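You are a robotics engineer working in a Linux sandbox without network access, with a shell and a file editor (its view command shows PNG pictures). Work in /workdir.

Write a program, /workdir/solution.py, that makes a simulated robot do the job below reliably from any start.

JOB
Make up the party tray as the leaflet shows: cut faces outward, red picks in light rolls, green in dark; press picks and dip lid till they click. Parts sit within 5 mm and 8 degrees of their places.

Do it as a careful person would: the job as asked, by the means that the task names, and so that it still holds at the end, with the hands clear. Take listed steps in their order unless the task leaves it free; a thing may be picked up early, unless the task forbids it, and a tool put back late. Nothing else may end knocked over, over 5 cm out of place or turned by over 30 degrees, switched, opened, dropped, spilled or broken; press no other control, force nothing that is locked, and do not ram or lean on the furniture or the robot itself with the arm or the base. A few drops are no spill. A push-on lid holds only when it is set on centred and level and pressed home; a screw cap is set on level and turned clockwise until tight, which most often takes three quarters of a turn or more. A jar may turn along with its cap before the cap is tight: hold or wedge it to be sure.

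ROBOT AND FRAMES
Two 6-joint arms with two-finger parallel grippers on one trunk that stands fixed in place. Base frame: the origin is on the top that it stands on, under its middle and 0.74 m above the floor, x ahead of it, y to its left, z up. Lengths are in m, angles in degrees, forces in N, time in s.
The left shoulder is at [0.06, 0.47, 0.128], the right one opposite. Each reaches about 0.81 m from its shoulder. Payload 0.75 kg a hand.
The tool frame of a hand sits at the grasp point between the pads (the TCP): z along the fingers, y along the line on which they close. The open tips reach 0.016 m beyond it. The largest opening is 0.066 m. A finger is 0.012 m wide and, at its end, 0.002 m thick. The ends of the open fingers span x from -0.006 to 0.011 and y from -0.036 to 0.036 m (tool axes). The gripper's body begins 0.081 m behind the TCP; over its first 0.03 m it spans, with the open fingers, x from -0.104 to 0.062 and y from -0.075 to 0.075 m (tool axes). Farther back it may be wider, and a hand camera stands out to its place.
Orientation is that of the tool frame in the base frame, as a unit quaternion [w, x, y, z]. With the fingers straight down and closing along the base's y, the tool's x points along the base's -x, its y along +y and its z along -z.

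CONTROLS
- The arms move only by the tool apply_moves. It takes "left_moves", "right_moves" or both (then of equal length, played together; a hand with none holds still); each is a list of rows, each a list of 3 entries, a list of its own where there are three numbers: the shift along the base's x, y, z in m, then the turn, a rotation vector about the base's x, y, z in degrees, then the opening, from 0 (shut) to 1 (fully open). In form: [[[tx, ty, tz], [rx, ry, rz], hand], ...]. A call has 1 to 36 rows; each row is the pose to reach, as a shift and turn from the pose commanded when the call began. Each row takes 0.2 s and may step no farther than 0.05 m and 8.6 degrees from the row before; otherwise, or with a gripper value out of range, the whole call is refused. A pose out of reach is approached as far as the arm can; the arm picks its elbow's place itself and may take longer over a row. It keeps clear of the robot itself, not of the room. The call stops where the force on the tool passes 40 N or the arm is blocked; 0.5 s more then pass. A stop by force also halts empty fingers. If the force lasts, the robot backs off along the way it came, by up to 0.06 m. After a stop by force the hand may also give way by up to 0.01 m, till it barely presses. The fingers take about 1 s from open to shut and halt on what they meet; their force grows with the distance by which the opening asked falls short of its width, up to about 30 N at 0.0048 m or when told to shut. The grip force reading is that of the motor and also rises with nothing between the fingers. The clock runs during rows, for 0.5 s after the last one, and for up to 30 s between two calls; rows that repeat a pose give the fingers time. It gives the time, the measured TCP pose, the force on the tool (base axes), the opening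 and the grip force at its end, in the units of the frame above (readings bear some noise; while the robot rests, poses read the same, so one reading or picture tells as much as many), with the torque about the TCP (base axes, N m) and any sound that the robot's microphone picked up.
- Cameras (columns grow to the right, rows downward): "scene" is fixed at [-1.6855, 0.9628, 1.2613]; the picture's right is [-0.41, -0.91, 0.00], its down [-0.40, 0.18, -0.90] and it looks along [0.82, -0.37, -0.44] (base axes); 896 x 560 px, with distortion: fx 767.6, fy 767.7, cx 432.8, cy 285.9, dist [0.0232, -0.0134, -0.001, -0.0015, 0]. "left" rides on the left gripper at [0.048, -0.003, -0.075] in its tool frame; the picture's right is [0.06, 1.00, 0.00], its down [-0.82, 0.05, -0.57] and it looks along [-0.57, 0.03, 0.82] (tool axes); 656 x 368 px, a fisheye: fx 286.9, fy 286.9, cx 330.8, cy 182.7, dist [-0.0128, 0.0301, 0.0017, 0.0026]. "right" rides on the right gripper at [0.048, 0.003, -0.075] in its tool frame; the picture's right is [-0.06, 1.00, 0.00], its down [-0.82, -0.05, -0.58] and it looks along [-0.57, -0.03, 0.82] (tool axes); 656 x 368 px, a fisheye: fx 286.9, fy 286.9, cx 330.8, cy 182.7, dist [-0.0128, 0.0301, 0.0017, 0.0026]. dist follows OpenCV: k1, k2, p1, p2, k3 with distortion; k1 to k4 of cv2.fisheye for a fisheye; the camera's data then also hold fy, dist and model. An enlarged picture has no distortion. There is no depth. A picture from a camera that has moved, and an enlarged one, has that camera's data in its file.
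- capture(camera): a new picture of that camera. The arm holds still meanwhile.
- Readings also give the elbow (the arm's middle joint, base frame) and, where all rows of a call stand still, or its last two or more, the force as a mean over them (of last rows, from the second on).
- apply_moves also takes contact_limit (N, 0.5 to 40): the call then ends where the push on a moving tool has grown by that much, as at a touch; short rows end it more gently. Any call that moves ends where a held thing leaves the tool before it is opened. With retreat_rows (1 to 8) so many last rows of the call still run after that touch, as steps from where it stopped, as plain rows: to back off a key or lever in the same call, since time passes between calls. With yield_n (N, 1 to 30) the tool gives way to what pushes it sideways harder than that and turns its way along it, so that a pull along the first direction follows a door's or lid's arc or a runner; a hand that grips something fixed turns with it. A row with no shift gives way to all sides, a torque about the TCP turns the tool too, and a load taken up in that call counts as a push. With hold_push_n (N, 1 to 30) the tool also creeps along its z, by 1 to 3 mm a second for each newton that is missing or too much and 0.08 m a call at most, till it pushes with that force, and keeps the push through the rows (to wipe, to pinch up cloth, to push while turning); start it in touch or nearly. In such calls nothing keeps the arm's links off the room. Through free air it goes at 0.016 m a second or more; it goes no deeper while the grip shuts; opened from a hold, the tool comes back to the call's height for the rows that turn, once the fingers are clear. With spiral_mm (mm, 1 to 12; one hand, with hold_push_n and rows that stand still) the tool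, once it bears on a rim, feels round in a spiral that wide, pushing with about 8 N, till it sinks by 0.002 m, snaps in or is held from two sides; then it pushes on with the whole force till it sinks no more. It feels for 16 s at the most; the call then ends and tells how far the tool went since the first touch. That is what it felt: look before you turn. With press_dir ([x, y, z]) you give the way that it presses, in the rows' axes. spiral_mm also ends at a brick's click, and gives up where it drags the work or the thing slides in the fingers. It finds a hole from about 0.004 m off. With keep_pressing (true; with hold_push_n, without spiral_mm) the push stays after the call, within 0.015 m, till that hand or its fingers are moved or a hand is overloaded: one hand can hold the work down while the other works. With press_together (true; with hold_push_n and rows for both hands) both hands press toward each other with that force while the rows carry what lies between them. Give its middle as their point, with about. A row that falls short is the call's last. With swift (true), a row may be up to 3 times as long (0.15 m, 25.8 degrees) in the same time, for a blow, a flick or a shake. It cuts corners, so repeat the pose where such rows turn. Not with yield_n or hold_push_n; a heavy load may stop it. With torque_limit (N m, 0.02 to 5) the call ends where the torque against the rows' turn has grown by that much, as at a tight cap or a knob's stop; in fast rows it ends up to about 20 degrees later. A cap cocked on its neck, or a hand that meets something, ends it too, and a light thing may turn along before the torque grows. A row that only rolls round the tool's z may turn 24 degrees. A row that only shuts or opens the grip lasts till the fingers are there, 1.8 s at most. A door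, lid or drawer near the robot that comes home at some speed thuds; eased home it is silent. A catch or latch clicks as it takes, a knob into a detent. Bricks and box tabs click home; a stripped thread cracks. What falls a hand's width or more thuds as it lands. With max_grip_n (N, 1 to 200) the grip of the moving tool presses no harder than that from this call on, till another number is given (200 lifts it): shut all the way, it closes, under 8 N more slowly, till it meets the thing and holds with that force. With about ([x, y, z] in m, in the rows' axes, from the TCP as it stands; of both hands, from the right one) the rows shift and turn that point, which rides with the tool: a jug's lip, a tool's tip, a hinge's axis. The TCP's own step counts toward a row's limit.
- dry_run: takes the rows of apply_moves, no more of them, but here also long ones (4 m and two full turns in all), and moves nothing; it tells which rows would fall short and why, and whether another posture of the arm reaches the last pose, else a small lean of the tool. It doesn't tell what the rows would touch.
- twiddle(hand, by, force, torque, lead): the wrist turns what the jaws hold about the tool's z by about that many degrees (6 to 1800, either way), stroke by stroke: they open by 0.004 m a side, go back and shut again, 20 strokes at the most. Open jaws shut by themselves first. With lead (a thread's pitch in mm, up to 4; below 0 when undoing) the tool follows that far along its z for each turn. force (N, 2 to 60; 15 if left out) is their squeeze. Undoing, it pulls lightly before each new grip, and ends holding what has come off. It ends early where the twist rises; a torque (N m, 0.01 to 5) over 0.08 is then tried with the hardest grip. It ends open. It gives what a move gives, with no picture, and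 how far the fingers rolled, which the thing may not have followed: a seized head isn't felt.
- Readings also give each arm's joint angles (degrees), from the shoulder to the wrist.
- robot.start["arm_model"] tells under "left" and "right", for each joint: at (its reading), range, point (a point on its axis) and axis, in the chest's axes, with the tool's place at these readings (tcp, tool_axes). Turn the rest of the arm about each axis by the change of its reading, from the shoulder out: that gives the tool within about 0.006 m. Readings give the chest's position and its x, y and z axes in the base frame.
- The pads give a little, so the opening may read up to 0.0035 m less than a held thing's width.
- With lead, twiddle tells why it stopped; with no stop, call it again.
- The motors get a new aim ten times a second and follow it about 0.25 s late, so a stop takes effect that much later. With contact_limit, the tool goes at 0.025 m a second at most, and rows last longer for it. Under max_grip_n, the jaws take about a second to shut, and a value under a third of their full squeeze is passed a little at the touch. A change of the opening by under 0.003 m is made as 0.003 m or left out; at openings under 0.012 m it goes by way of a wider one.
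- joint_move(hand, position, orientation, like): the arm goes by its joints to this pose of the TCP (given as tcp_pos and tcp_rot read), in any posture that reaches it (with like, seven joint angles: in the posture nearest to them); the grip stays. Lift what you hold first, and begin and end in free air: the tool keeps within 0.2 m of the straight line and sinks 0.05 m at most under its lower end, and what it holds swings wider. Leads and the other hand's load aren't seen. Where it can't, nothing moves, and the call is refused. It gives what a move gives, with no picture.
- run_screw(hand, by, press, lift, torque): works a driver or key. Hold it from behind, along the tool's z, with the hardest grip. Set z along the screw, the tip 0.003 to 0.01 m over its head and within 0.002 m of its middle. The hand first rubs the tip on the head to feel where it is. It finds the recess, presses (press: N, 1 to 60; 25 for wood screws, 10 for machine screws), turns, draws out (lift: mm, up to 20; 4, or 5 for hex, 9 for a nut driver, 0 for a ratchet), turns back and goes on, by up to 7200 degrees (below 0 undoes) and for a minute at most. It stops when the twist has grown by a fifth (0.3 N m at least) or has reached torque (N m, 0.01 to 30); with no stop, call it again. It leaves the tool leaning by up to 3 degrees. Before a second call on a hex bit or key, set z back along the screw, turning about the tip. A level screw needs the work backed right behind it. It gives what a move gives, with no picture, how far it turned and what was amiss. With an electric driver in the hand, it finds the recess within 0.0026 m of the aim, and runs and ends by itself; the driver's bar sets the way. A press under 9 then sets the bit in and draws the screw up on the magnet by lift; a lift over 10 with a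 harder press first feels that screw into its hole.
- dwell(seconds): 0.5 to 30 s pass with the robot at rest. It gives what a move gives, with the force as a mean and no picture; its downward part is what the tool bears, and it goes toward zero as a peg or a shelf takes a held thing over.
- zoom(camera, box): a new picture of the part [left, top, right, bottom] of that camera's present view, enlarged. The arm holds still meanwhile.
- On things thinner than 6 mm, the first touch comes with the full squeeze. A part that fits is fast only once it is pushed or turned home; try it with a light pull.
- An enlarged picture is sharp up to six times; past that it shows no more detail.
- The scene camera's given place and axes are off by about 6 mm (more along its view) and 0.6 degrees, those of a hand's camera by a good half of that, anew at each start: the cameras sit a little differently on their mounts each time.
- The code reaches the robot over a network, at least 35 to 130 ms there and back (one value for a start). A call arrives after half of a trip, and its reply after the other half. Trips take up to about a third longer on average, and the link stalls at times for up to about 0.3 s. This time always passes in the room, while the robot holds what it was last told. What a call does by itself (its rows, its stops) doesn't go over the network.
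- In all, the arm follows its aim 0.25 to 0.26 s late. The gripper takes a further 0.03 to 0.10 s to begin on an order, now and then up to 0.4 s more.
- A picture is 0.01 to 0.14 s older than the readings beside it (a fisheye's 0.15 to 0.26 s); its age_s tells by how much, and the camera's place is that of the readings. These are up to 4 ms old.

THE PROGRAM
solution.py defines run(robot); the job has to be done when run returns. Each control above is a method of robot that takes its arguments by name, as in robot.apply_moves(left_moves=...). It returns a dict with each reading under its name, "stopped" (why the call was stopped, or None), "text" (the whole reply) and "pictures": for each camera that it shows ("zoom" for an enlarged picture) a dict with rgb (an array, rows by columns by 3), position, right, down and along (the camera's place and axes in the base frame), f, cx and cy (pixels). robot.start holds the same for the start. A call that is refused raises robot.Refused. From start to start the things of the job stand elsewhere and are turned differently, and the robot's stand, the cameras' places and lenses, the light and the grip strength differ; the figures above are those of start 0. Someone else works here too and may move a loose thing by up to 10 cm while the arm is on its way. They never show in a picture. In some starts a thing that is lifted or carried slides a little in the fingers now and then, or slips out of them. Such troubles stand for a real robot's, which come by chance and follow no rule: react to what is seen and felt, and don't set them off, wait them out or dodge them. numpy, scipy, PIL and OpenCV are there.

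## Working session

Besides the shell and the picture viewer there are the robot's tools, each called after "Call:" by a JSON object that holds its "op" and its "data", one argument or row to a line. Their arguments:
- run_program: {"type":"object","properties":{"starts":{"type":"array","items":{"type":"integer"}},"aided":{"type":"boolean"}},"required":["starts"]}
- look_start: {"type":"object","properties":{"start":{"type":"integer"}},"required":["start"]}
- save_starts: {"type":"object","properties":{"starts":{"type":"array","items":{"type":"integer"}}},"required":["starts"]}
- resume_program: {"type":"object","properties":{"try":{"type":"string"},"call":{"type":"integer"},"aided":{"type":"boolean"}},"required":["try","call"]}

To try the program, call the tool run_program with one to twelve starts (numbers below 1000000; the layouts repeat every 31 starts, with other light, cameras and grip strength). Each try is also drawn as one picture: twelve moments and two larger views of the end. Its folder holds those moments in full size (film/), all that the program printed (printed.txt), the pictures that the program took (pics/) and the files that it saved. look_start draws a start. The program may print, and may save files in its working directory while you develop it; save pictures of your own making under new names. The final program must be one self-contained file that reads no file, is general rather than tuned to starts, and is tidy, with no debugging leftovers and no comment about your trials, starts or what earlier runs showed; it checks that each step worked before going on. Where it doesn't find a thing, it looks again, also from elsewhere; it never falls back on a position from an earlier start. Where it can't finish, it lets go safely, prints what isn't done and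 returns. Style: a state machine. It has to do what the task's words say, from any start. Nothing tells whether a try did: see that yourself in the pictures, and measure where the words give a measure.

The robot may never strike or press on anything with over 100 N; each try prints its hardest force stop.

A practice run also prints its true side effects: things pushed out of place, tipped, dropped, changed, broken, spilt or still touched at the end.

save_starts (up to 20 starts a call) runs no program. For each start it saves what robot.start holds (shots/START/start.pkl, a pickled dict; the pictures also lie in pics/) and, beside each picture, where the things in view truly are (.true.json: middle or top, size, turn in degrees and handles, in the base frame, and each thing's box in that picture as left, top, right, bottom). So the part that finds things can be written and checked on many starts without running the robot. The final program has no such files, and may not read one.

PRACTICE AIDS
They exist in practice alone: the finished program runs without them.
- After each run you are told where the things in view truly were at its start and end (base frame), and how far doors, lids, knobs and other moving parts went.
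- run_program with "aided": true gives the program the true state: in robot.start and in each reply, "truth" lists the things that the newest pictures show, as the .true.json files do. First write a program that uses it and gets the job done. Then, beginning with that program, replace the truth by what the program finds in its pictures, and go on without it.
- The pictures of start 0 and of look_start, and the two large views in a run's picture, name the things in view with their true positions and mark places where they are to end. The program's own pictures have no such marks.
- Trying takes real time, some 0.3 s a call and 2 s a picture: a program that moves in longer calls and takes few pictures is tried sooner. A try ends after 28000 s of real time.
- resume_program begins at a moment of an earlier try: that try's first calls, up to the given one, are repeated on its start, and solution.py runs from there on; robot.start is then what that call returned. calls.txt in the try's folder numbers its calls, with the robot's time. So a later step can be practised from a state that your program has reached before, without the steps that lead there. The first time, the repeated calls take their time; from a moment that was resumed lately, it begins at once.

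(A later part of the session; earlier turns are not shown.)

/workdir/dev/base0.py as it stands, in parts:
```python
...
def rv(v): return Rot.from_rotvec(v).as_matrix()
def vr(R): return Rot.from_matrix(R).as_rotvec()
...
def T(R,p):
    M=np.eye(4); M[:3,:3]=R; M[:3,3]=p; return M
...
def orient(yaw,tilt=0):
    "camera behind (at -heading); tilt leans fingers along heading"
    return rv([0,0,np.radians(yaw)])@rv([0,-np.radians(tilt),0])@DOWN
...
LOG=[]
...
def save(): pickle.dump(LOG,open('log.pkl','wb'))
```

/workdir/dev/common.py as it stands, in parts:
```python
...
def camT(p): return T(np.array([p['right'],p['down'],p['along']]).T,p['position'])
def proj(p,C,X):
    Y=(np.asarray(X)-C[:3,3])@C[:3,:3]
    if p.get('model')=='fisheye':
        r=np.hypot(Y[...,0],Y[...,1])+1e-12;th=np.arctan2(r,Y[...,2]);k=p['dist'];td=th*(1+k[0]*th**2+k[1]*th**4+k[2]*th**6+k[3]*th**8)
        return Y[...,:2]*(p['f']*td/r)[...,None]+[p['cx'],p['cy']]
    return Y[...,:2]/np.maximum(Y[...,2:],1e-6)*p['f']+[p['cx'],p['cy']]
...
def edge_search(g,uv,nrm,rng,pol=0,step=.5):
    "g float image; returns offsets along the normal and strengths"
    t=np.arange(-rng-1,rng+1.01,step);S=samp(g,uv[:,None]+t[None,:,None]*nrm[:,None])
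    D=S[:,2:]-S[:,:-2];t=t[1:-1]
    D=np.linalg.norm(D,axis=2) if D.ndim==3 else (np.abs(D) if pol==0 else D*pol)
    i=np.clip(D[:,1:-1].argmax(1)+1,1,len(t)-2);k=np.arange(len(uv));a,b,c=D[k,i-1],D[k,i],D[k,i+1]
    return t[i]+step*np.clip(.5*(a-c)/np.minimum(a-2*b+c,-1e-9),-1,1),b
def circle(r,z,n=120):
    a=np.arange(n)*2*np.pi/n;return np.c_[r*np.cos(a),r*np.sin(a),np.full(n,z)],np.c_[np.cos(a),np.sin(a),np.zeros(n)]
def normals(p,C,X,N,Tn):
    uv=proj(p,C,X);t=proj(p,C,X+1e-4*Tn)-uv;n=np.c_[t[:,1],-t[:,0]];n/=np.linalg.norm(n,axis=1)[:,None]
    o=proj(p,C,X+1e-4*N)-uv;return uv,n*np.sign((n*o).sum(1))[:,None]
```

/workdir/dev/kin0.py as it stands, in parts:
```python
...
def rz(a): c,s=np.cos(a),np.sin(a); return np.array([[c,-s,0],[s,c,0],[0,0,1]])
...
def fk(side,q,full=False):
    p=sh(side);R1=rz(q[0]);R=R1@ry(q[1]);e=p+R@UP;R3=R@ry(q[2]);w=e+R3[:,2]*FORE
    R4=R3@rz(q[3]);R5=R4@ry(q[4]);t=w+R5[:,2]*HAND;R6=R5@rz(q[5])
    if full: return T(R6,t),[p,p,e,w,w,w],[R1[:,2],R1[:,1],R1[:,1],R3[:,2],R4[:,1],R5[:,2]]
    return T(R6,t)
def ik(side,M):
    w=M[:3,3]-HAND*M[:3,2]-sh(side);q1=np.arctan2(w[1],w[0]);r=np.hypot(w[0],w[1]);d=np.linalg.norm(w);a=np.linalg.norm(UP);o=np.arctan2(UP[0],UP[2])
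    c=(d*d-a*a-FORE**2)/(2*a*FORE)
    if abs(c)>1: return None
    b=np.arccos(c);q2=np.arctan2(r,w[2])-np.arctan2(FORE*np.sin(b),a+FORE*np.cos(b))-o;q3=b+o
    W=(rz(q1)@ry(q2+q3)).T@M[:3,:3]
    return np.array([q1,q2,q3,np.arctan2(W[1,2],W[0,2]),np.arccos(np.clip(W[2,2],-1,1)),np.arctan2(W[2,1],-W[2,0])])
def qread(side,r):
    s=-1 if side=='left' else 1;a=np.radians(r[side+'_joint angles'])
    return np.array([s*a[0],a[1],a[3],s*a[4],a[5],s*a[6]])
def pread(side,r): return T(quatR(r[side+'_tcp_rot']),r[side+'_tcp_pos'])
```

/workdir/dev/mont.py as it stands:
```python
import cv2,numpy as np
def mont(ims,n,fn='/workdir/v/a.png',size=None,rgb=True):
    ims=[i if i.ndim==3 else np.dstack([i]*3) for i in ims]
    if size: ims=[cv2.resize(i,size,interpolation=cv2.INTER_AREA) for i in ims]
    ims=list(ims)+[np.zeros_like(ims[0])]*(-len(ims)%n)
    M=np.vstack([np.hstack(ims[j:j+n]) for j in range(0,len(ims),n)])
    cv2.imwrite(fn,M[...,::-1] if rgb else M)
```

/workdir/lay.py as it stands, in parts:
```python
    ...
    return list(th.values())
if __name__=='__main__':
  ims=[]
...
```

View /workdir/v/a.png

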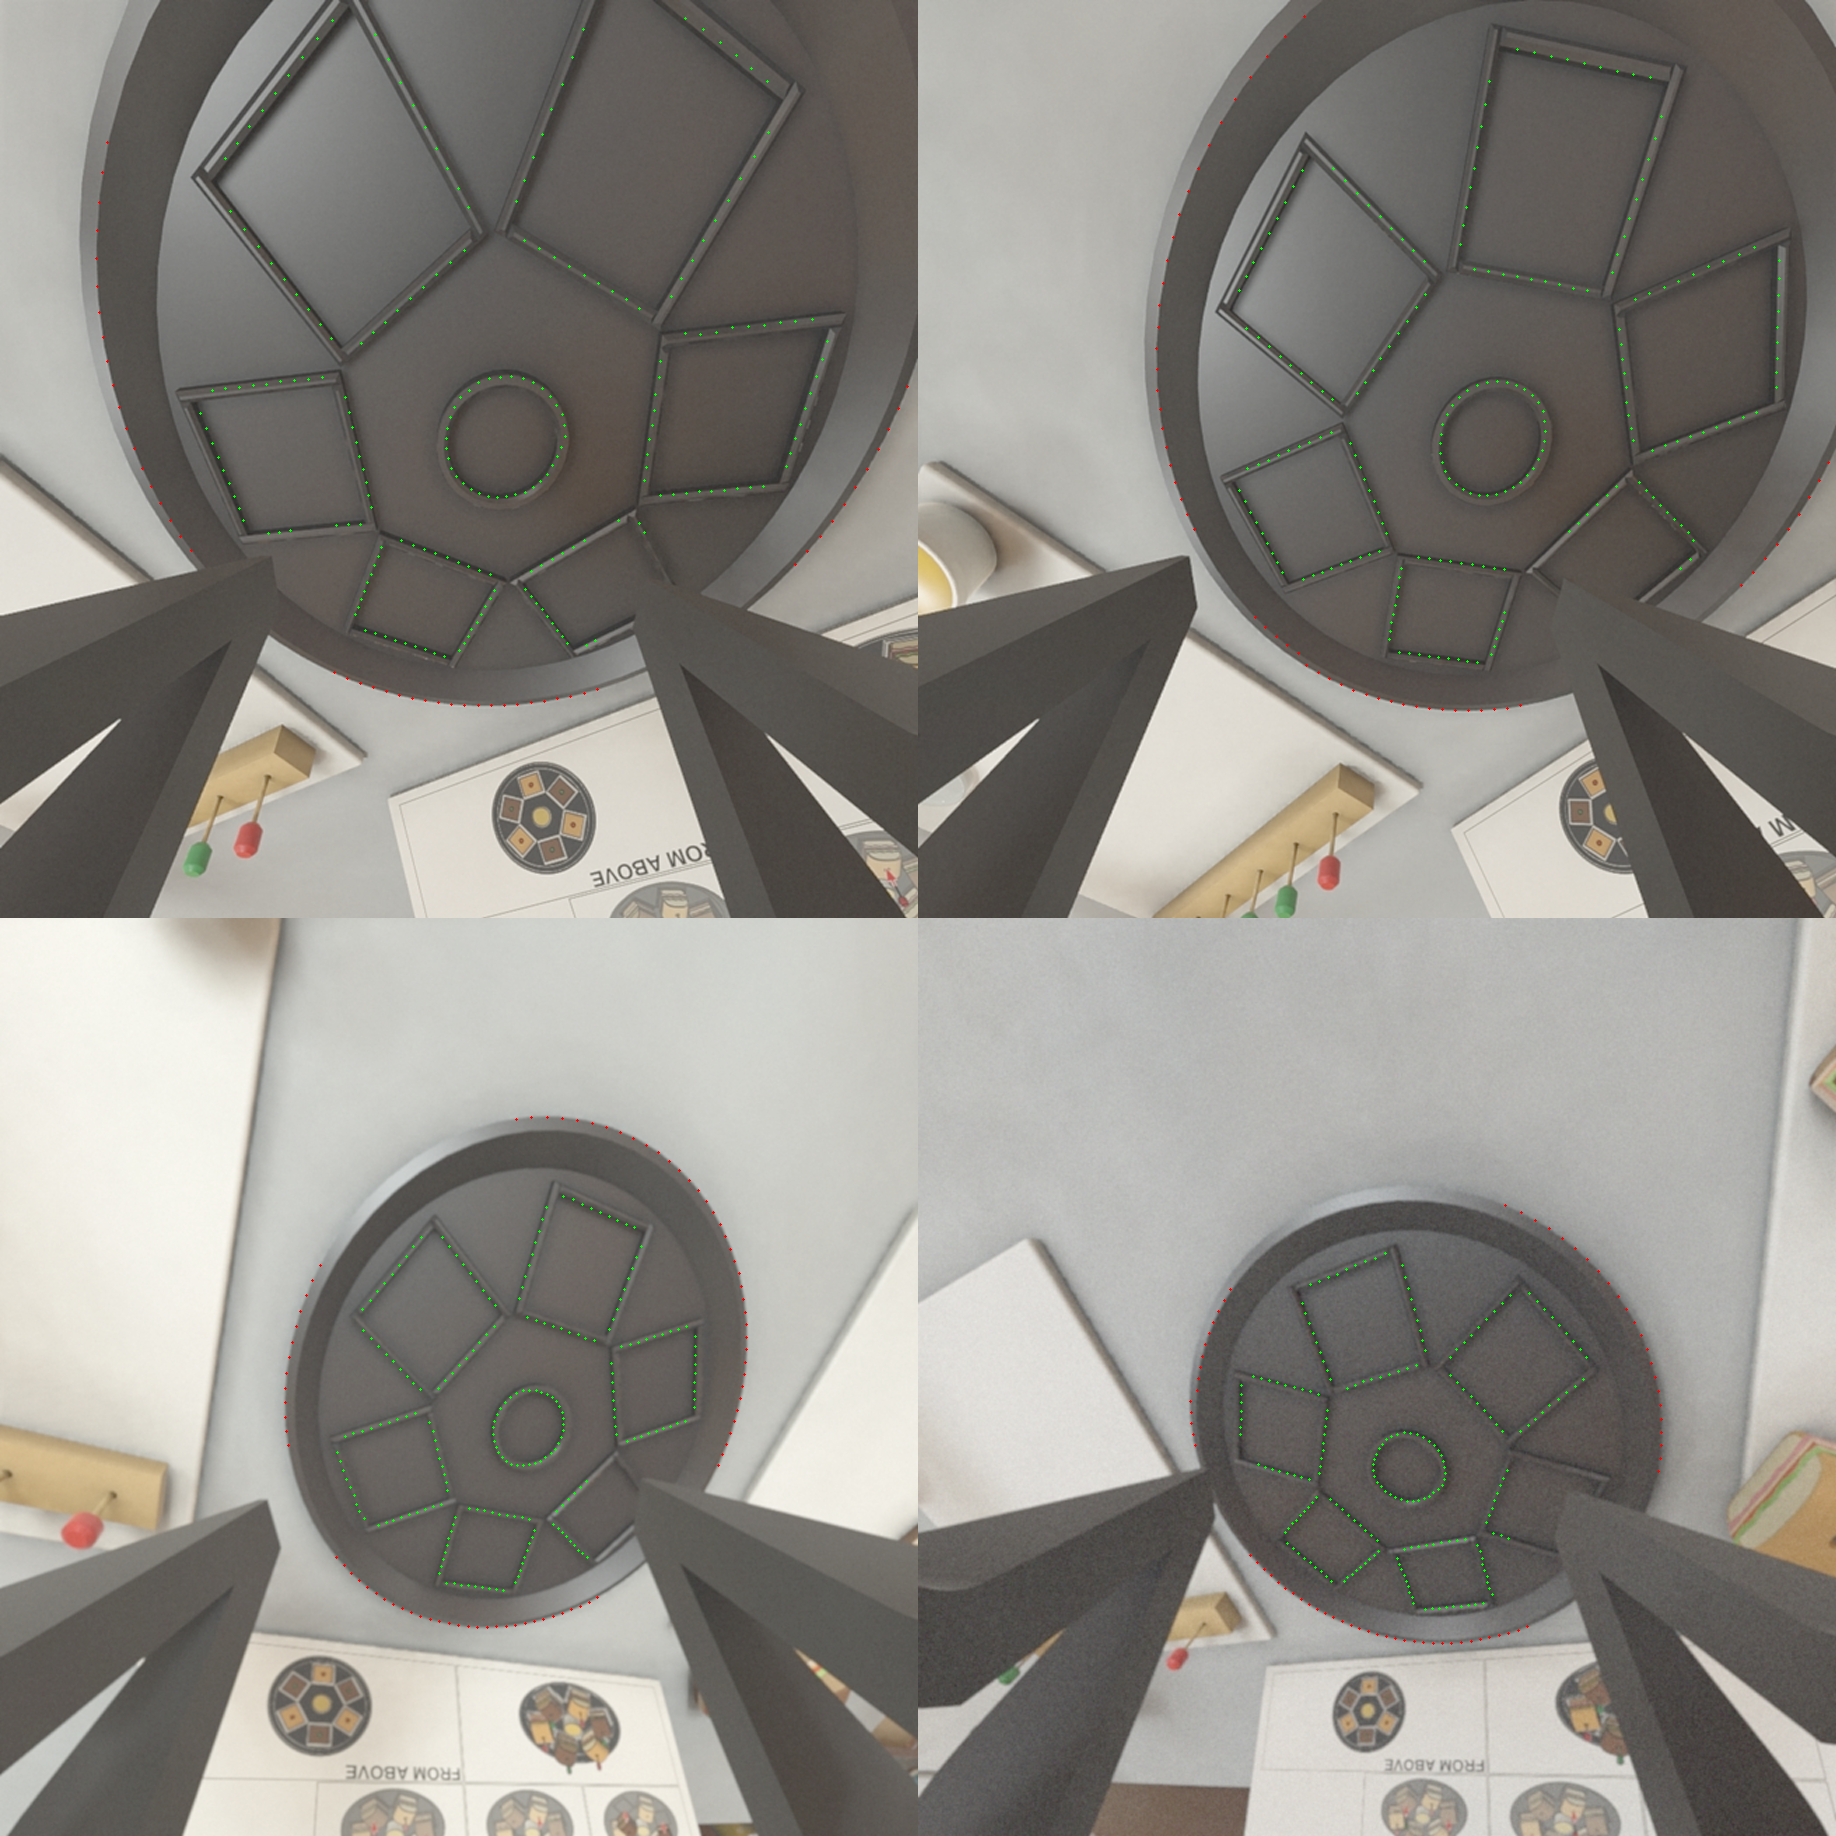

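```bash
cd /workdir/dev; python3 - <<'E' 2>&1 | grep -v -i warn
exec(open('common.py').read())
L=pickle.load(open('../runs/006_start3/log.pkl','rb'))
z=[l['pic']['rgb'][::-1,::-1] for l in L if l['tag']=='platz']
g=lambda im:(255*np.clip(im/150.,0,1)**.7).astype(np.uint8)
mont([g(z[1]),g(z[3])],2,size=(900,900))
E
```

```text
(no output)
```

View /workdir/v/a.png

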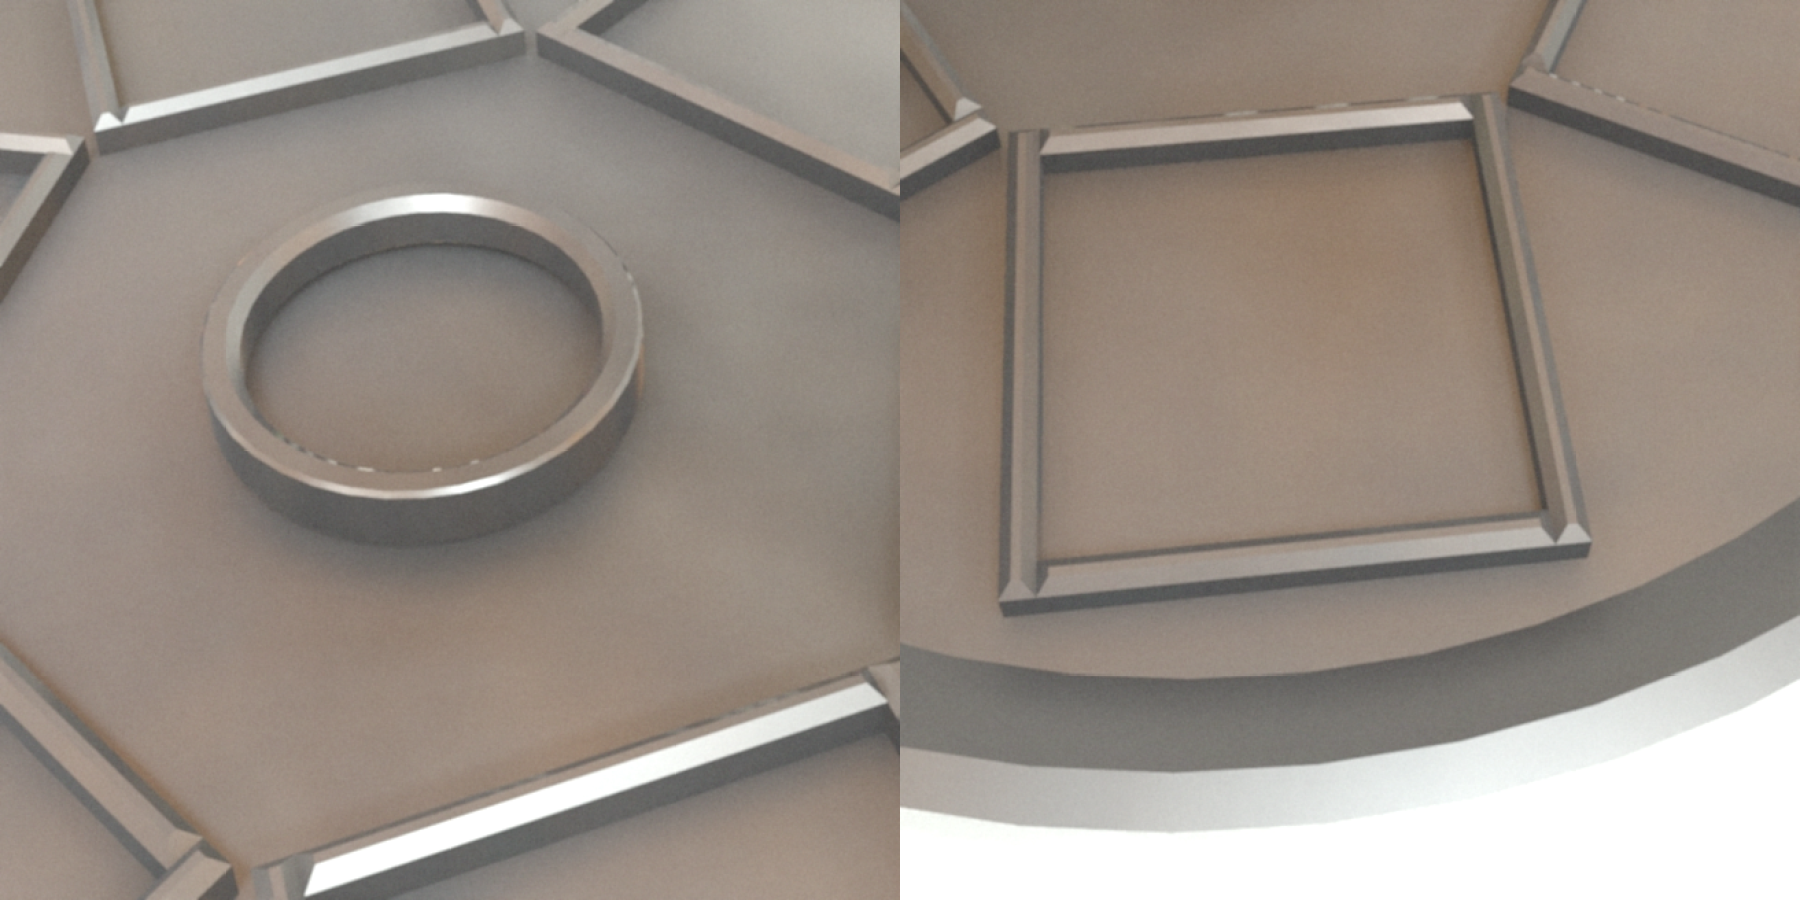

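```bash
cd /workdir/dev; cat > plat.py <<'E'
exec(open('/workdir/dev/common.py').read())
NAMES='z0 r1 r2 z2 rc ai ao bi bo zs ri zi ro zo'.split()
PAR=np.array([.0135,.141,.128,.004,.088,.0268,.0308,.0282,.0322,.007,.0215,.009,.0255,.010])
def model(par,n=7):
    z0,r1,r2,z2,rc,ai,ao,bi,bo,zs,ri,zi,ro,zo=par;X=[];N=[];K=[]
    for k,(r,z) in enumerate([(.146,z0),(r1,.016),(r2,z2)]):
        c,cn=circle(r,z,96);X+=[c];N+=[cn];K+=[k]*96
    t=np.linspace(-.021,.021,n);o=np.ones(n)
    for k in range(6):
        R=rz(k*np.pi/3)
        for s in(-1,1):
            for a,b,w in((ai,bi,-1),(ao,bo,1)):
                X+=[np.c_[rc+s*a*o,t,zs*o]@R.T,np.c_[rc+t,s*b*o,zs*o]@R.T];N+=[np.outer(o,R[:,0])*s*w,np.outer(o,R[:,1])*s*w];K+=[3]*2*n
    for r,z,w in((ri,zi,-1),(ro,zo,1)):
        c,cn=circle(r,z,48);X+=[c];N+=[cn*w];K+=[3]*48
    return np.vstack(X),np.vstack(N),np.array(K)
def free(p,uv):
    x=(uv[:,0]-p['cx'])/p['f'];y=(uv[:,1]-p['cy'])/p['f']
    return (uv>4).all(1)&(uv<651).all(1)&~((y>-.32+.3*(abs(x)-.3))&(abs(x)>.22+.25*np.maximum(y+.1,0)))
def fit(p,C,par=PAR,stages=((45,0),(20,0),(8,0),(5,6),(3,4),(2,2.5),(2,1.5),(2,1.5))):
    lin=cv2.GaussianBlur(p['rgb'].astype(np.float32).mean(2),(0,0),.7);g=np.log(lin+8)
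    X,N,K=model(par);Tn=np.cross([0,0,1],N)
    C0=C.copy();x=np.zeros(6)
    pose=lambda x:T(rv(x[3:])@C0[:3,:3],C0[:3,3]+x[:3])
    for it,(rng,rr) in enumerate(stages):
        C=pose(x);uv,n=normals(p,C,X,N,Tn);v=C[:3,3]-X;face=(v*N).sum(1)/v[:,2]
        d=np.zeros(len(X));s=d.copy()
        for k,im,pol,r,thr,vis in((0,lin,1,rng,10,face<.9),(1,g,0,rr,.04,face<9),(2,g,0,rr,.04,face<.8),(3,g,-1,rr,.04,face>.2)):
            i=(K==k)&vis&free(p,uv)
            if r and i.any(): d[i],e=edge_search(im,uv[i],n[i],r,pol);s[i]=e/thr
        tg=uv+d[:,None]*n;i=np.where((s>1)&free(p,tg))[0];w=np.minimum(1,s[i]/3)*np.where(K[i]==3,.6,1)
        res=lambda x:np.r_[((proj(p,pose(x),X[i])-tg[i])*n[i]).sum(1)*w,x[:3]/(.005 if rng>5 else .1),x[3:]/(.05 if rng>5 else 1)]
        r=least_squares(res,x,loss='cauchy' if rng<10 else 'soft_l1',f_scale=max(.3,rng/10),x_scale=[1e-3]*3+[5e-3]*3);x=r.x
    e=r.fun[:-6]/w
    return pose(x),(i,tg[i],n[i],w),[len(i)]+[1.48*np.median(abs(e[K[i]==k])) for k in range(4)]
if __name__=='__main__':
    D=[]
    for run,O in (('007_start3',T(rz(np.radians(4)),[.373,.026,0])),('007_start1',T(rz(0),[.39,-.01,0]))):
        D+=[dict(run=run,l=l,O=O,C=np.linalg.inv(O)@camT(l['pic'])) for l in pickle.load(open(f'../runs/{run}/log.pkl','rb'))[:-1]]
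    par=PAR.copy()
    for it in range(7):
        H=0;b=0
        for d in D:
            p=d['l']['pic'];d['C'],obs,d['st']=fit(p,d['C'],par,*([((3,3),(2,2),(2,1.5))] if it else []));i,tg,n,w=obs
            f=lambda x,par:((proj(p,T(rv(x[3:])@d['C'][:3,:3],d['C'][:3,3]+x[:3]),model(par)[0][i])-tg)*n).sum(1)*w
            if it and (d['st'][0]<250 or d['st'][4]>.7): continue
            r=f(np.zeros(6),par);W=1/np.sqrt(1+(r/.5)**2)
            Jx=np.array([f(e*1e-6,par)-r for e in np.eye(6)]).T*1e6*W[:,None];Jp=np.array([f(np.zeros(6),par+e*1e-6)-r for e in np.eye(len(par))]).T*1e6*W[:,None]
            Jp-=Jx@np.linalg.lstsq(Jx,Jp,rcond=None)[0];H=H+Jp.T@Jp;b=b+Jp.T@(r*W)
        par-=1.3*np.linalg.solve(H,b);print((par*1e3).round(2),np.nanmedian([d['st'] for d in D],0))
    pickle.dump((D,par),open('pf.pkl','wb'))
    print([k for k,d in enumerate(D) if d['st'][0]<250 or d['st'][4]>.6])
E
time python3 plat.py 2>&1 | grep -v -i -E "warn|ret|return"
```

```text
[ 13.67 140.78 128.07   3.11  88.05  27.11  30.53  28.35  31.69   6.53  21.62   8.63  25.83   9.69] [264.      0.465   1.528   0.899   0.506]
[ 14.04 140.77 128.07   3.11  88.07  27.09  30.57  28.36  31.7    6.82  21.53   9.05  25.77   9.79] [268.      0.289   1.237   0.477   0.326]
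[ 14.29 140.79 128.08   3.29  88.08  27.07  30.58  28.34  31.73   7.07  21.55   9.24  25.8   10.03] [268.5     0.233   0.995   0.438   0.332]
[ 14.42 140.81 128.09   3.41  88.08  27.04  30.61  28.32  31.75   7.25  21.53   9.4   25.8   10.17] [269.      0.217   0.878   0.435   0.318]
[ 14.49 140.82 128.09   3.47  88.08  27.04  30.61  28.31  31.77   7.31  21.53   9.47  25.82  10.25] [268.      0.212   0.768   0.422   0.339]
[ 14.51 140.83 128.09   3.5   88.08  27.04  30.61  28.31  31.77   7.34  21.52   9.5   25.82  10.27] [268.5     0.207   0.731   0.429   0.342]
[ 14.54 140.83 128.09   3.52  88.08  27.03  30.62  28.31  31.77   7.37  21.52   9.52  25.81  10.29] [268.      0.205   0.71    0.428   0.318]
[2, 3, 5, 6, 7, 8, 9, 13, 15, 16, 19, 20, 25, 26, 27, 28, 30, 33, 34, 35, 43, 47, 49, 50, 54, 61, 63, 67, 68, 69, 71, 72, 74, 75, 77, 79, 80, 83, 84, 86, 87, 90, 91, 98, 100, 101, 102, 103, 110, 114, 115, 116, 117, 119]
real	0m38.566s
user	0m38.161s
sys	0m0.558s
```

```bash
cd /workdir/dev; cat > cal.py <<'E'
exec(open('/workdir/dev/common.py').read())
D,par=pickle.load(open('pf.pkl','rb'))
def grav(side,q):
    M,P,A=fk(side,q,True);ms=[(0.8,(P[0]+P[2])/2,1),(0.6,(P[2]+P[3])/2,3),(0.9,P[3]+.09*M[:3,2]-.01*M[:3,0],5)]
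    return np.array([sum(m*A[j]@np.cross(c-P[j],[0,0,-9.81]) for m,c,k in ms if j<=k) for j in range(6)])
for run in('007_start3','007_start1'):
  for side in('left','right'):
    S=[d for d in D if d['run']==run and d['l']['side']==side and d['st'][0]>170 and d['st'][4]<.6 and d['st'][1]<.6]
    X0=np.mean([np.linalg.inv(pread(side,d['l']['read']))@camT(d['l']['pic']) for d in S],0);X0[:3,:3]=rv(vr(X0[:3,:3]))
    Q=[ik(side,camT(d['l']['pic'])@np.linalg.inv(X0)) for d in S];G=[grav(side,q) for q in Q]
    def errs(x,mode):
        E=[]
        for d,q,g in zip(S,Q,G):
            dq=x[:6]+(x[12:18]*g if mode>=1 else 0)
            C=fk(side,q+dq)@T(rv(x[9:12]),x[6:9])@X0
            if mode>=2: C=T(rv([0,0,x[21]]),x[18:21])@C
            Ct=d['O']@d['C'];tg=d['O'][:3,3]
            e=C@np.linalg.inv(Ct);E.append(np.r_[(e[:3,:3]@tg+e[:3,3]-tg)*1e3,np.degrees(vr(e[:3,:3]))])
        return np.array(E)
    print(run,side,len(S),(X0[:3,3]*1e3).round(1),'raw',errs(np.zeros(22),0).mean(0),errs(np.zeros(22),0).std(0))
    for mode in(0,1,2):
        pr=np.r_[[.1]*6,[.005]*3,[.01]*3,[.05]*6,[.001]*3,.005]
        r=least_squares(lambda x:np.r_[(errs(x,mode)/[.5,.5,.5,.2,.2,.2]).ravel(),x/pr],np.zeros(22),loss='soft_l1',x_scale=pr);x=r.x
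        print('  ',mode,'rms',errs(x,mode).std(0).round(2),'dq',np.degrees(x[:6]).round(2),'cam',(x[6:9]*1e3).round(1),np.degrees(x[9:12]).round(2),'flex',np.degrees(x[12:18]).round(2),(x[18:21]*1e3).round(1))
E
python3 cal.py
```

```text
007_start3 left 15 [ 46.2  -2.5 -75.2] raw [  0.731 -20.292  10.197  -3.441  -0.942   0.056] [3.548 3.583 2.889 0.227 0.35  0.633]
   0 rms [0.92 1.77 1.89 0.26 0.18 0.41] dq [ 0.23  1.68 -2.56  1.39  4.2   0.25] cam [0.3 0.1 4.6] [0.03 0.04 0.  ] flex [0. 0. 0. 0. 0. 0.] [0. 0. 0.]
   1 rms [0.85 1.64 1.05 0.28 0.17 0.45] dq [0.15 3.45 0.72 1.47 4.29 0.16] cam [0.7 0.1 5.5] [ 0.08 -0.02  0.  ] flex [ 0.   -0.23 -1.03  0.47  1.79 -0.8 ] [0. 0. 0.]
   2 rms [0.81 1.63 1.07 0.25 0.16 0.44] dq [ 0.27  2.35  2.13  1.44  4.16 -0.22] cam [ 0.6 -0.3  6.5] [ 0.08 -0.05 -0.  ] flex [ 0.   -0.16 -1.19  0.96  1.74 -1.13] [ 0.5  1.  -0.3]
007_start3 right 25 [ 47.3   3.5 -74.2] raw [13.809  4.891  3.379 -0.589 -4.054 -1.693] [5.255 5.22  7.561 1.006 0.687 0.988]
   0 rms [2.2  1.15 1.44 0.45 0.37 0.2 ] dq [-1.7   0.18 -0.69  3.6   2.02 -3.08] cam [ 0.9 -0.8  1.1] [-0.88  0.03 -0.03] flex [0. 0. 0. 0. 0. 0.] [0. 0. 0.]
   1 rms [2.28 0.99 1.42 0.38 0.35 0.21] dq [-1.72 -0.23  1.2   3.6   1.99 -3.13] cam [ 0.4 -0.6  3.4] [-0.8  -0.01 -0.03] flex [-0.    0.01 -0.47  0.87  0.8  -0.01] [0. 0. 0.]
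   2 rms [1.9  0.9  1.39 0.29 0.33 0.22] dq [-1.59  0.49  0.11  3.71  2.08 -1.98] cam [0.5 0.4 2.9] [-0.61 -0.08 -0.02] flex [ 0.   -0.02 -0.35  0.55  1.14 -0.09] [ 0.7 -9.8  0.7]
007_start1 left 16 [ 46.2  -2.5 -75.2] raw [ 8.428 -5.167  0.45   0.042 -2.17   1.326] [3.463 4.152 3.199 0.616 0.425 0.609]
   0 rms [1.96 0.82 0.76 0.36 0.29 0.27] dq [ 1.13 -0.02  0.14 -2.07  0.9   2.34] cam [ 2.7 -1.3 -3.2] [0.02 0.13 0.02] flex [0. 0. 0. 0. 0. 0.] [0. 0. 0.]
   1 rms [1.88 0.72 0.58 0.22 0.25 0.22] dq [ 1.19  0.32  1.02 -2.08  1.53  2.45] cam [ 2.1 -1.7  1.9] [-0.06 -0.05  0.02] flex [-0.   -0.06 -0.47  1.35  2.07  0.09] [0. 0. 0.]
   2 rms [1.76 0.66 0.55 0.2  0.24 0.23] dq [ 1.08  0.57  0.53 -2.08  1.53  2.06] cam [ 2.2 -2.   1.3] [-0.09 -0.02  0.02] flex [-0.   -0.07 -0.39  1.13  2.07  0.06] [0.5 3.2 0. ]
007_start1 right 20 [ 47.4   3.7 -74.1] raw [-6.987  7.512 -3.712  2.134  2.064  0.14 ] [2.601 4.575 5.569 0.758 0.576 0.539]
   0 rms [0.92 0.97 1.36 0.14 0.22 0.18] dq [ 0.84  0.72 -0.36 -3.    0.4   1.06] cam [ 0.8  1.4 -7.4] [ 0.26 -0.01  0.01] flex [0. 0. 0. 0. 0. 0.] [0. 0. 0.]
   1 rms [0.92 1.01 1.13 0.16 0.2  0.18] dq [ 0.85  1.24 -0.89 -3.02  0.51  1.1 ] cam [ 1.   1.3 -7.8] [ 0.22 -0.06  0.01] flex [ 0.   -0.06  0.1  -0.02 -0.19 -0.33] [0. 0. 0.]
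   2 rms [0.82 0.92 1.1  0.14 0.17 0.18] dq [ 0.69  0.1  -0.03 -3.1   0.39  1.07] cam [ 1.2  1.1 -6.9] [ 0.21 -0.12  0.01] flex [-0.    0.01  0.11  0.48 -0.18 -1.01] [0.  3.5 0.4]
```

```bash
cd /workdir/dev; cat > cal2.py <<'E'
exec(open('/workdir/dev/cal.py').read().split("for run in")[0])
import matplotlib; matplotlib.use('Agg'); import matplotlib.pyplot as plt
fig,ax=plt.subplots(4,6,figsize=(18,10));row=0
for run in('007_start3','007_start1'):
  for side in('left','right'):
    A=[d for d in D if d['run']==run and d['l']['side']==side]
    for k,d in enumerate(A): d['sg']=np.sign(qread(side,d['l']['read'])-qread(side,A[k-1]['l']['read']))*(k>0)
    S=[d for d in A if d['st'][0]>150 and d['st'][4]<.7 and d['st'][1]<.7]
    X0=np.mean([np.linalg.inv(pread(side,d['l']['read']))@camT(d['l']['pic']) for d in S],0);X0[:3,:3]=rv(vr(X0[:3,:3]))
    Q=[ik(side,camT(d['l']['pic'])@np.linalg.inv(X0)) for d in S];G=[grav(side,q) for q in Q]
    def errs(x,m):
        E=[]
        for d,q,g in zip(S,Q,G):
            dq=x[:6]+(x[12:18]*d['sg'] if m&1 else 0)+(x[18:24]*np.tanh(g/.02) if m&2 else 0)+(x[24:30]*(q-np.mean(Q,0)) if m&4 else 0)
            C=fk(side,q+dq)@T(rv(x[9:12]),x[6:9])@X0
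            Ct=d['O']@d['C'];tg=d['O'][:3,3]
            e=C@np.linalg.inv(Ct);E.append(np.r_[(e[:3,:3]@tg+e[:3,3]-tg)*1e3,np.degrees(vr(e[:3,:3]))])
        return np.array(E)
    pr=np.r_[[.1]*6,[.005]*3,[.01]*3,[.02]*18]
    for m in(1,2,4,7,0):
        x=least_squares(lambda x:np.r_[(errs(x,m)/[.5,.5,.5,.2,.2,.2]).ravel(),x/pr],np.zeros(30),loss='soft_l1',x_scale=pr).x
        print(run[-1],side[0],len(S),m,'mad',(1.48*np.median(abs(errs(x,m)),0)).round(2),'cam',(x[6:9]*1e3).round(1),*[np.degrees(x[12+6*k:18+6*k]).round(2) for k in range(3) if m>>k&1])
    X=T(rv(x[9:12]),x[6:9])@X0
    dq=np.degrees([ik(side,d['O']@d['C']@np.linalg.inv(X))-q for d,q in zip(S,Q)])
    for j in range(6): ax[row,j].scatter(np.degrees(Q)[:,j],dq[:,j],c=[d['sg'][j] for d in S],cmap='coolwarm')
    row+=1
plt.tight_layout();plt.savefig('../v/a.png',dpi=90)
E
python3 cal2.py
```

```text
Traceback (most recent call last):
  File "/workdir/dev/cal2.py", line 2, in <module>
    import matplotlib; matplotlib.use('Agg'); import matplotlib.pyplot as plt
    ^^^^^^^^^^^^^^^^^
ModuleNotFoundError: No module named 'matplotlib'
```

```bash
cd /workdir/dev; cat >> mont.py <<'E'
def scat(x,y,c=None,size=(300,220),title='',line=False):
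    x=np.array(x,float);y=np.array(y,float);im=np.full((size[1],size[0],3),255,np.uint8)
    f=lambda v,n:(v-v.min())/(np.ptp(v)+1e-12)*(n-40)+20
    P=np.c_[f(x,size[0]),size[1]-f(y,size[1])].astype(int)
    for k,p in enumerate(P): cv2.circle(im,tuple(map(int,p)),3,(200,0,0) if c is None or c[k]>0 else (0,0,220),-1)
    if line: cv2.polylines(im,[P],False,(150,150,150))
    cv2.putText(im,f'{title} x {x.min():.1f}..{x.max():.1f} y {y.min():.2f}..{y.max():.2f}',(3,12),0,.4,(0,0,0));cv2.rectangle(im,(0,0),(size[0]-1,size[1]-1),(0,0,0))
    return im
E
sed -i 's/^import matplotlib.*/from mont import scat/; s/^fig,ax=.*/ims=[];row=0/; s/    for j in range(6): ax.*/    ims+=[scat(np.degrees(Q)[:,j],dq[:,j],[d["sg"][j] for d in S],title=f"j{j+1}") for j in range(6)]/; s/^plt.tight.*/mont(ims,6)/' cal2.py; python3 cal2.py
```

```text
3 l 16 1 mad [0.74 1.51 0.99 0.21 0.16 0.32] cam [ 0.6 -0.2  4.2] [-0.05 -0.09 -0.01 -0.07  0.02 -0.36]
3 l 16 2 mad [1.27 1.63 1.62 0.25 0.18 0.38] cam [0.  0.2 5.9] [-0.    0.06 -0.1   0.11  0.53 -0.25]
3 l 16 4 mad [0.97 1.93 0.36 0.18 0.12 0.41] cam [ 0.4 -0.2  4.5] [-0.52 -1.33 -0.62 -0.58 -0.14 -0.26]
3 l 16 7 mad [1.04 1.71 0.33 0.11 0.15 0.32] cam [ 0.5 -0.3  5.1] [-0.03  0.02 -0.   -0.06  0.02 -0.37] [-0.    0.07 -0.1   0.01  0.47  0.26] [-0.62 -1.45 -0.69 -0.75 -0.26 -0.06]
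3 l 16 0 mad [1.08 1.56 1.64 0.26 0.16 0.47] cam [0.3 0.2 4.8]
3 r 25 1 mad [1.7  1.   0.9  0.43 0.38 0.21] cam [ 0.5 -1.2  1.9] [ 0.01 -0.05 -0.07 -0.17 -0.06 -0.07]
3 r 25 2 mad [1.6  0.78 0.86 0.44 0.44 0.26] cam [ 0.7 -0.8  2.5] [-0.    0.   -0.03  0.14  1.34  0.06]
3 r 25 4 mad [1.88 1.19 0.62 0.4  0.42 0.25] cam [ 0.6 -0.7  3.3] [-0.03 -0.68 -0.85 -0.68 -0.63 -0.06]
3 r 25 7 mad [1.75 0.72 0.69 0.31 0.42 0.22] cam [ 0.5 -0.8  1.3] [ 0.04 -0.05 -0.05 -0.14 -0.05 -0.08] [-0.   -0.01 -0.    0.08  0.81  0.02] [-0.61 -0.51 -0.75 -0.33 -0.35  0.  ]
3 r 25 0 mad [1.26 0.88 0.75 0.54 0.32 0.27] cam [ 0.9 -0.8  1.1]
1 l 17 1 mad [0.96 1.18 0.46 0.23 0.12 0.29] cam [ 2.1 -1.4 -0.3] [-0.03 -0.02 -0.02 -0.25 -0.11 -0.23]
1 l 17 2 mad [1.69 0.27 0.65 0.3  0.3  0.29] cam [ 2.  -1.5 -2.5] [ 0.   -0.    0.01  0.05  0.38 -0.24]
1 l 17 4 mad [1.92 0.54 0.46 0.2  0.35 0.25] cam [ 2.7 -1.3  0.6] [-0.02 -0.66 -0.69 -0.92 -1.09 -0.12]
1 l 17 7 mad [0.5  0.78 0.64 0.24 0.18 0.22] cam [ 2.5 -1.6  0.3] [-0.02  0.05  0.03 -0.27 -0.06 -0.25] [-0.   -0.   -0.02 -0.23  0.36 -0.06] [-0.2  -1.03 -1.   -1.28 -0.88  0.04]
1 l 17 0 mad [2.26 0.57 0.56 0.41 0.32 0.43] cam [ 2.6 -1.3 -3.4]
1 r 20 1 mad [0.46 0.72 0.63 0.24 0.18 0.13] cam [ 0.9  1.6 -6.2] [ 0.02 -0.08 -0.08 -0.14 -0.1  -0.11]
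1 r 20 2 mad [0.77 0.91 0.74 0.18 0.26 0.12] cam [ 0.7  1.5 -6.5] [ 0.    0.02 -0.02  0.09  0.07 -0.02]
1 r 20 4 mad [0.68 0.55 0.26 0.2  0.18 0.1 ] cam [  1.4   1.2 -11. ] [-0.87 -0.73 -0.4  -0.17 -0.16 -0.12]
1 r 20 7 mad [0.38 0.37 0.29 0.11 0.1  0.08] cam [ 1.3  1.3 -9. ] [ 0.01 -0.07 -0.09 -0.16 -0.02 -0.09] [-0.    0.04 -0.02  0.13  0.02  0.18] [-0.6  -0.34 -0.03  0.46 -0.09 -0.15]
1 r 20 0 mad [0.81 0.77 0.82 0.17 0.25 0.15] cam [ 0.8  1.4 -7.4]
```

View /workdir/v/a.png

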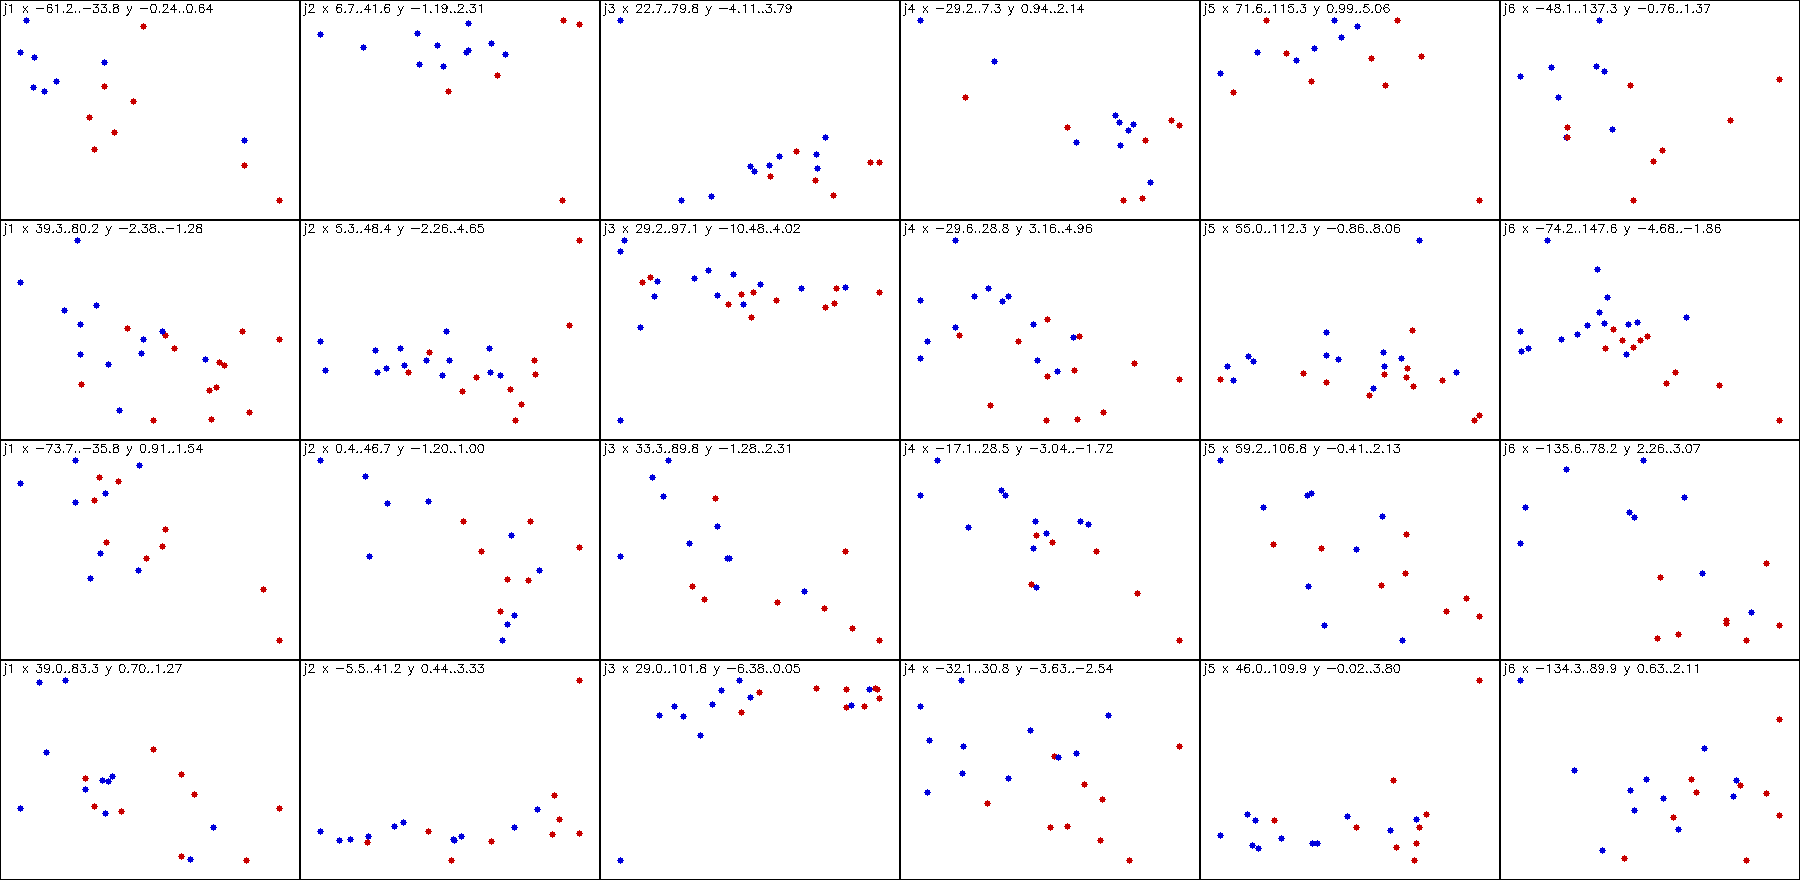

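```bash
cd /workdir
cat >> dev/kin0.py <<'E'
def jac(side,q):
    M,P,A=fk(side,q,True);return np.array([np.r_[np.cross(a,M[:3,3]-p),a] for p,a in zip(P,A)]).T
def qfine(side,r):
    q=qread(side,r);P=pread(side,r);M=fk(side,q);w=np.r_[[1e4]*3,[1400]*3]
    A=np.vstack([jac(side,q)*w[:,None],np.eye(6)*1800]);b=np.r_[np.r_[P[:3,3]-M[:3,3],vr(P[:3,:3]@M[:3,:3].T)]*w,np.zeros(6)]
    return q+np.linalg.lstsq(A,b,rcond=None)[0]
class JArm(Arm):
    def sync(s,M):
        q=Rot.from_matrix(M[:3,:3]).as_quat()
        s.r=s.robot.joint_move(hand=s.side,position=M[:3,3].tolist(),orientation=[q[3],*q[:3]]);s.cmd=ik(s.side,M)
    def jgo(s,q,hold=1,n=None,**kw):
        C=fk(s.side,s.cmd);u=np.linspace(0,1,30);P=[fk(s.side,s.cmd+(q-s.cmd)*t) for t in u]
        L=sum(max(np.linalg.norm(a[:3,3]-b[:3,3])/.04,np.linalg.norm(vr(a[:3,:3]@b[:3,:3].T))/.125) for a,b in zip(P,P[1:]))
        n=n or int(np.ceil(L+1e-6));rows=[]
        for k in range(1,n+1):
            M=fk(s.side,s.cmd+(q-s.cmd)*k/n);rows.append([(M[:3,3]-C[:3,3]).tolist(),np.degrees(vr(M[:3,:3]@C[:3,:3].T)).tolist(),s.grip])
        s.r=s.robot.apply_moves(**{s.side+'_moves':rows+[rows[-1]]*hold},**kw);s.cmd=q.copy();return s.r
E
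cat > dev/e4.py <<'E'
def run(robot):
    rng=np.random.default_rng(1)
    for side,s in(('left',1),('right',-1)):
        A=JArm(robot,side)
        A.sync(T(orient(-40*s),[.33,.25*s,.22]))
        for ci,(p,yaw,tilt) in enumerate([([.33,.25,.2],-40,0),([.36,.06,.13],-50,0),([.42,-.06,.14],-55,35),([.22,.42,.15],-20,0)]):
            q=ik(side,T(orient(yaw*s,tilt),np.array(p)*[1,s,1]))
            for k in range(22):
                c=q+(np.radians(rng.uniform(-1,1,6))*(1.2 if k<14 else 0) if k<14 or k%4==2 else 0)
                if k>=14 and k%4!=2: c=A.cmd
                elif k>=14: c=q+np.radians(rng.uniform(-1,1,6))*1.2
                A.jgo(c,hold=0 if k>=14 else 2)
                LOG.append(dict(side=side,ci=ci,k=k,cmd=A.cmd,q=qfine(side,A.r),F=np.r_[A.r[side+'_force'],A.r[side+'_wrist_torque']],t=A.r['clock'],st=A.r['stopped']))
    save()
E
cat dev/base0.py dev/kin0.py dev/e4.py > solution.py
```

```text
(no output)
```

Call:
{"op": "run_program", "data": {
  "starts": [5]
}}

```text
start 5: the program ran to its end; ended at 198 s after 178 calls; force stops 0; side effects: none; picture: runs/008_start5/film.png
truly, at the start (base frame, m): party platter middle [0.39, -0.01, 0.008], turned -90.0 degrees; ham hoagie portion middle [0.437, 0.224, 0.038], turned -37.0 degrees; turkey hoagie portion middle [0.446, 0.496, 0.033], turned -70.0 degrees; ham hoagie portion middle [0.478, 0.379, 0.038], turned 158.0 degrees; turkey hoagie portion middle [0.193, 0.259, 0.038], turned -177.0 degrees; ham hoagie portion middle [0.262, 0.49, 0.032], turned 96.0 degrees; turkey hoagie portion middle [0.277, 0.319, 0.038], turned 0.0 degrees; honey mustard dip middle [0.57, -0.352, 0.02], turned 75.0 degrees; bead pick middle [0.471, -0.225, 0.046], turned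 -88.0 degrees; bead pick middle [0.473, -0.267, 0.046], turned -88.0 degrees; bead pick middle [0.476, -0.351, 0.046], turned -88.0 degrees; bead pick middle [0.475, -0.309, 0.046], turned -88.0 degrees; bead pick middle [0.478, -0.393, 0.046], turned -88.0 degrees; bead pick middle [0.48, -0.435, 0.046], turned -88.0 degrees; dip lid middle [0.276, -0.442, 0.015], turned -69.0 degrees; cutting board middle [0.36, -0.334, 0.016], turned -88.0 degrees
truly, at the end (base frame, m): party platter middle [0.39, -0.01, 0.008], turned -90.0 degrees; ham hoagie portion middle [0.437, 0.224, 0.038], turned -37.0 degrees; turkey hoagie portion middle [0.446, 0.496, 0.033], turned -70.0 degrees; ham hoagie portion middle [0.478, 0.379, 0.038], turned 158.0 degrees; turkey hoagie portion middle [0.193, 0.259, 0.038], turned -177.0 degrees; ham hoagie portion middle [0.262, 0.49, 0.032], turned 96.0 degrees; turkey hoagie portion middle [0.277, 0.319, 0.038], turned 0.0 degrees; honey mustard dip middle [0.57, -0.352, 0.02], turned 75.0 degrees; bead pick middle [0.471, -0.225, 0.046], turned -88.0 degrees; bead pick middle [0.473, -0.267, 0.046], turned -88.0 degrees; bead pick middle [0.476, -0.351, 0.046], turned -88.0 degrees; bead pick middle [0.475, -0.309, 0.046], turned -88.0 degrees; bead pick middle [0.478, -0.393, 0.046], turned -88.0 degrees; bead pick middle [0.48, -0.435, 0.046], turned -88.0 degrees; dip lid middle [0.276, -0.442, 0.015], turned -69.0 degrees; cutting board middle [0.343, 0.326, 0.005], turned -88.0 degrees
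```

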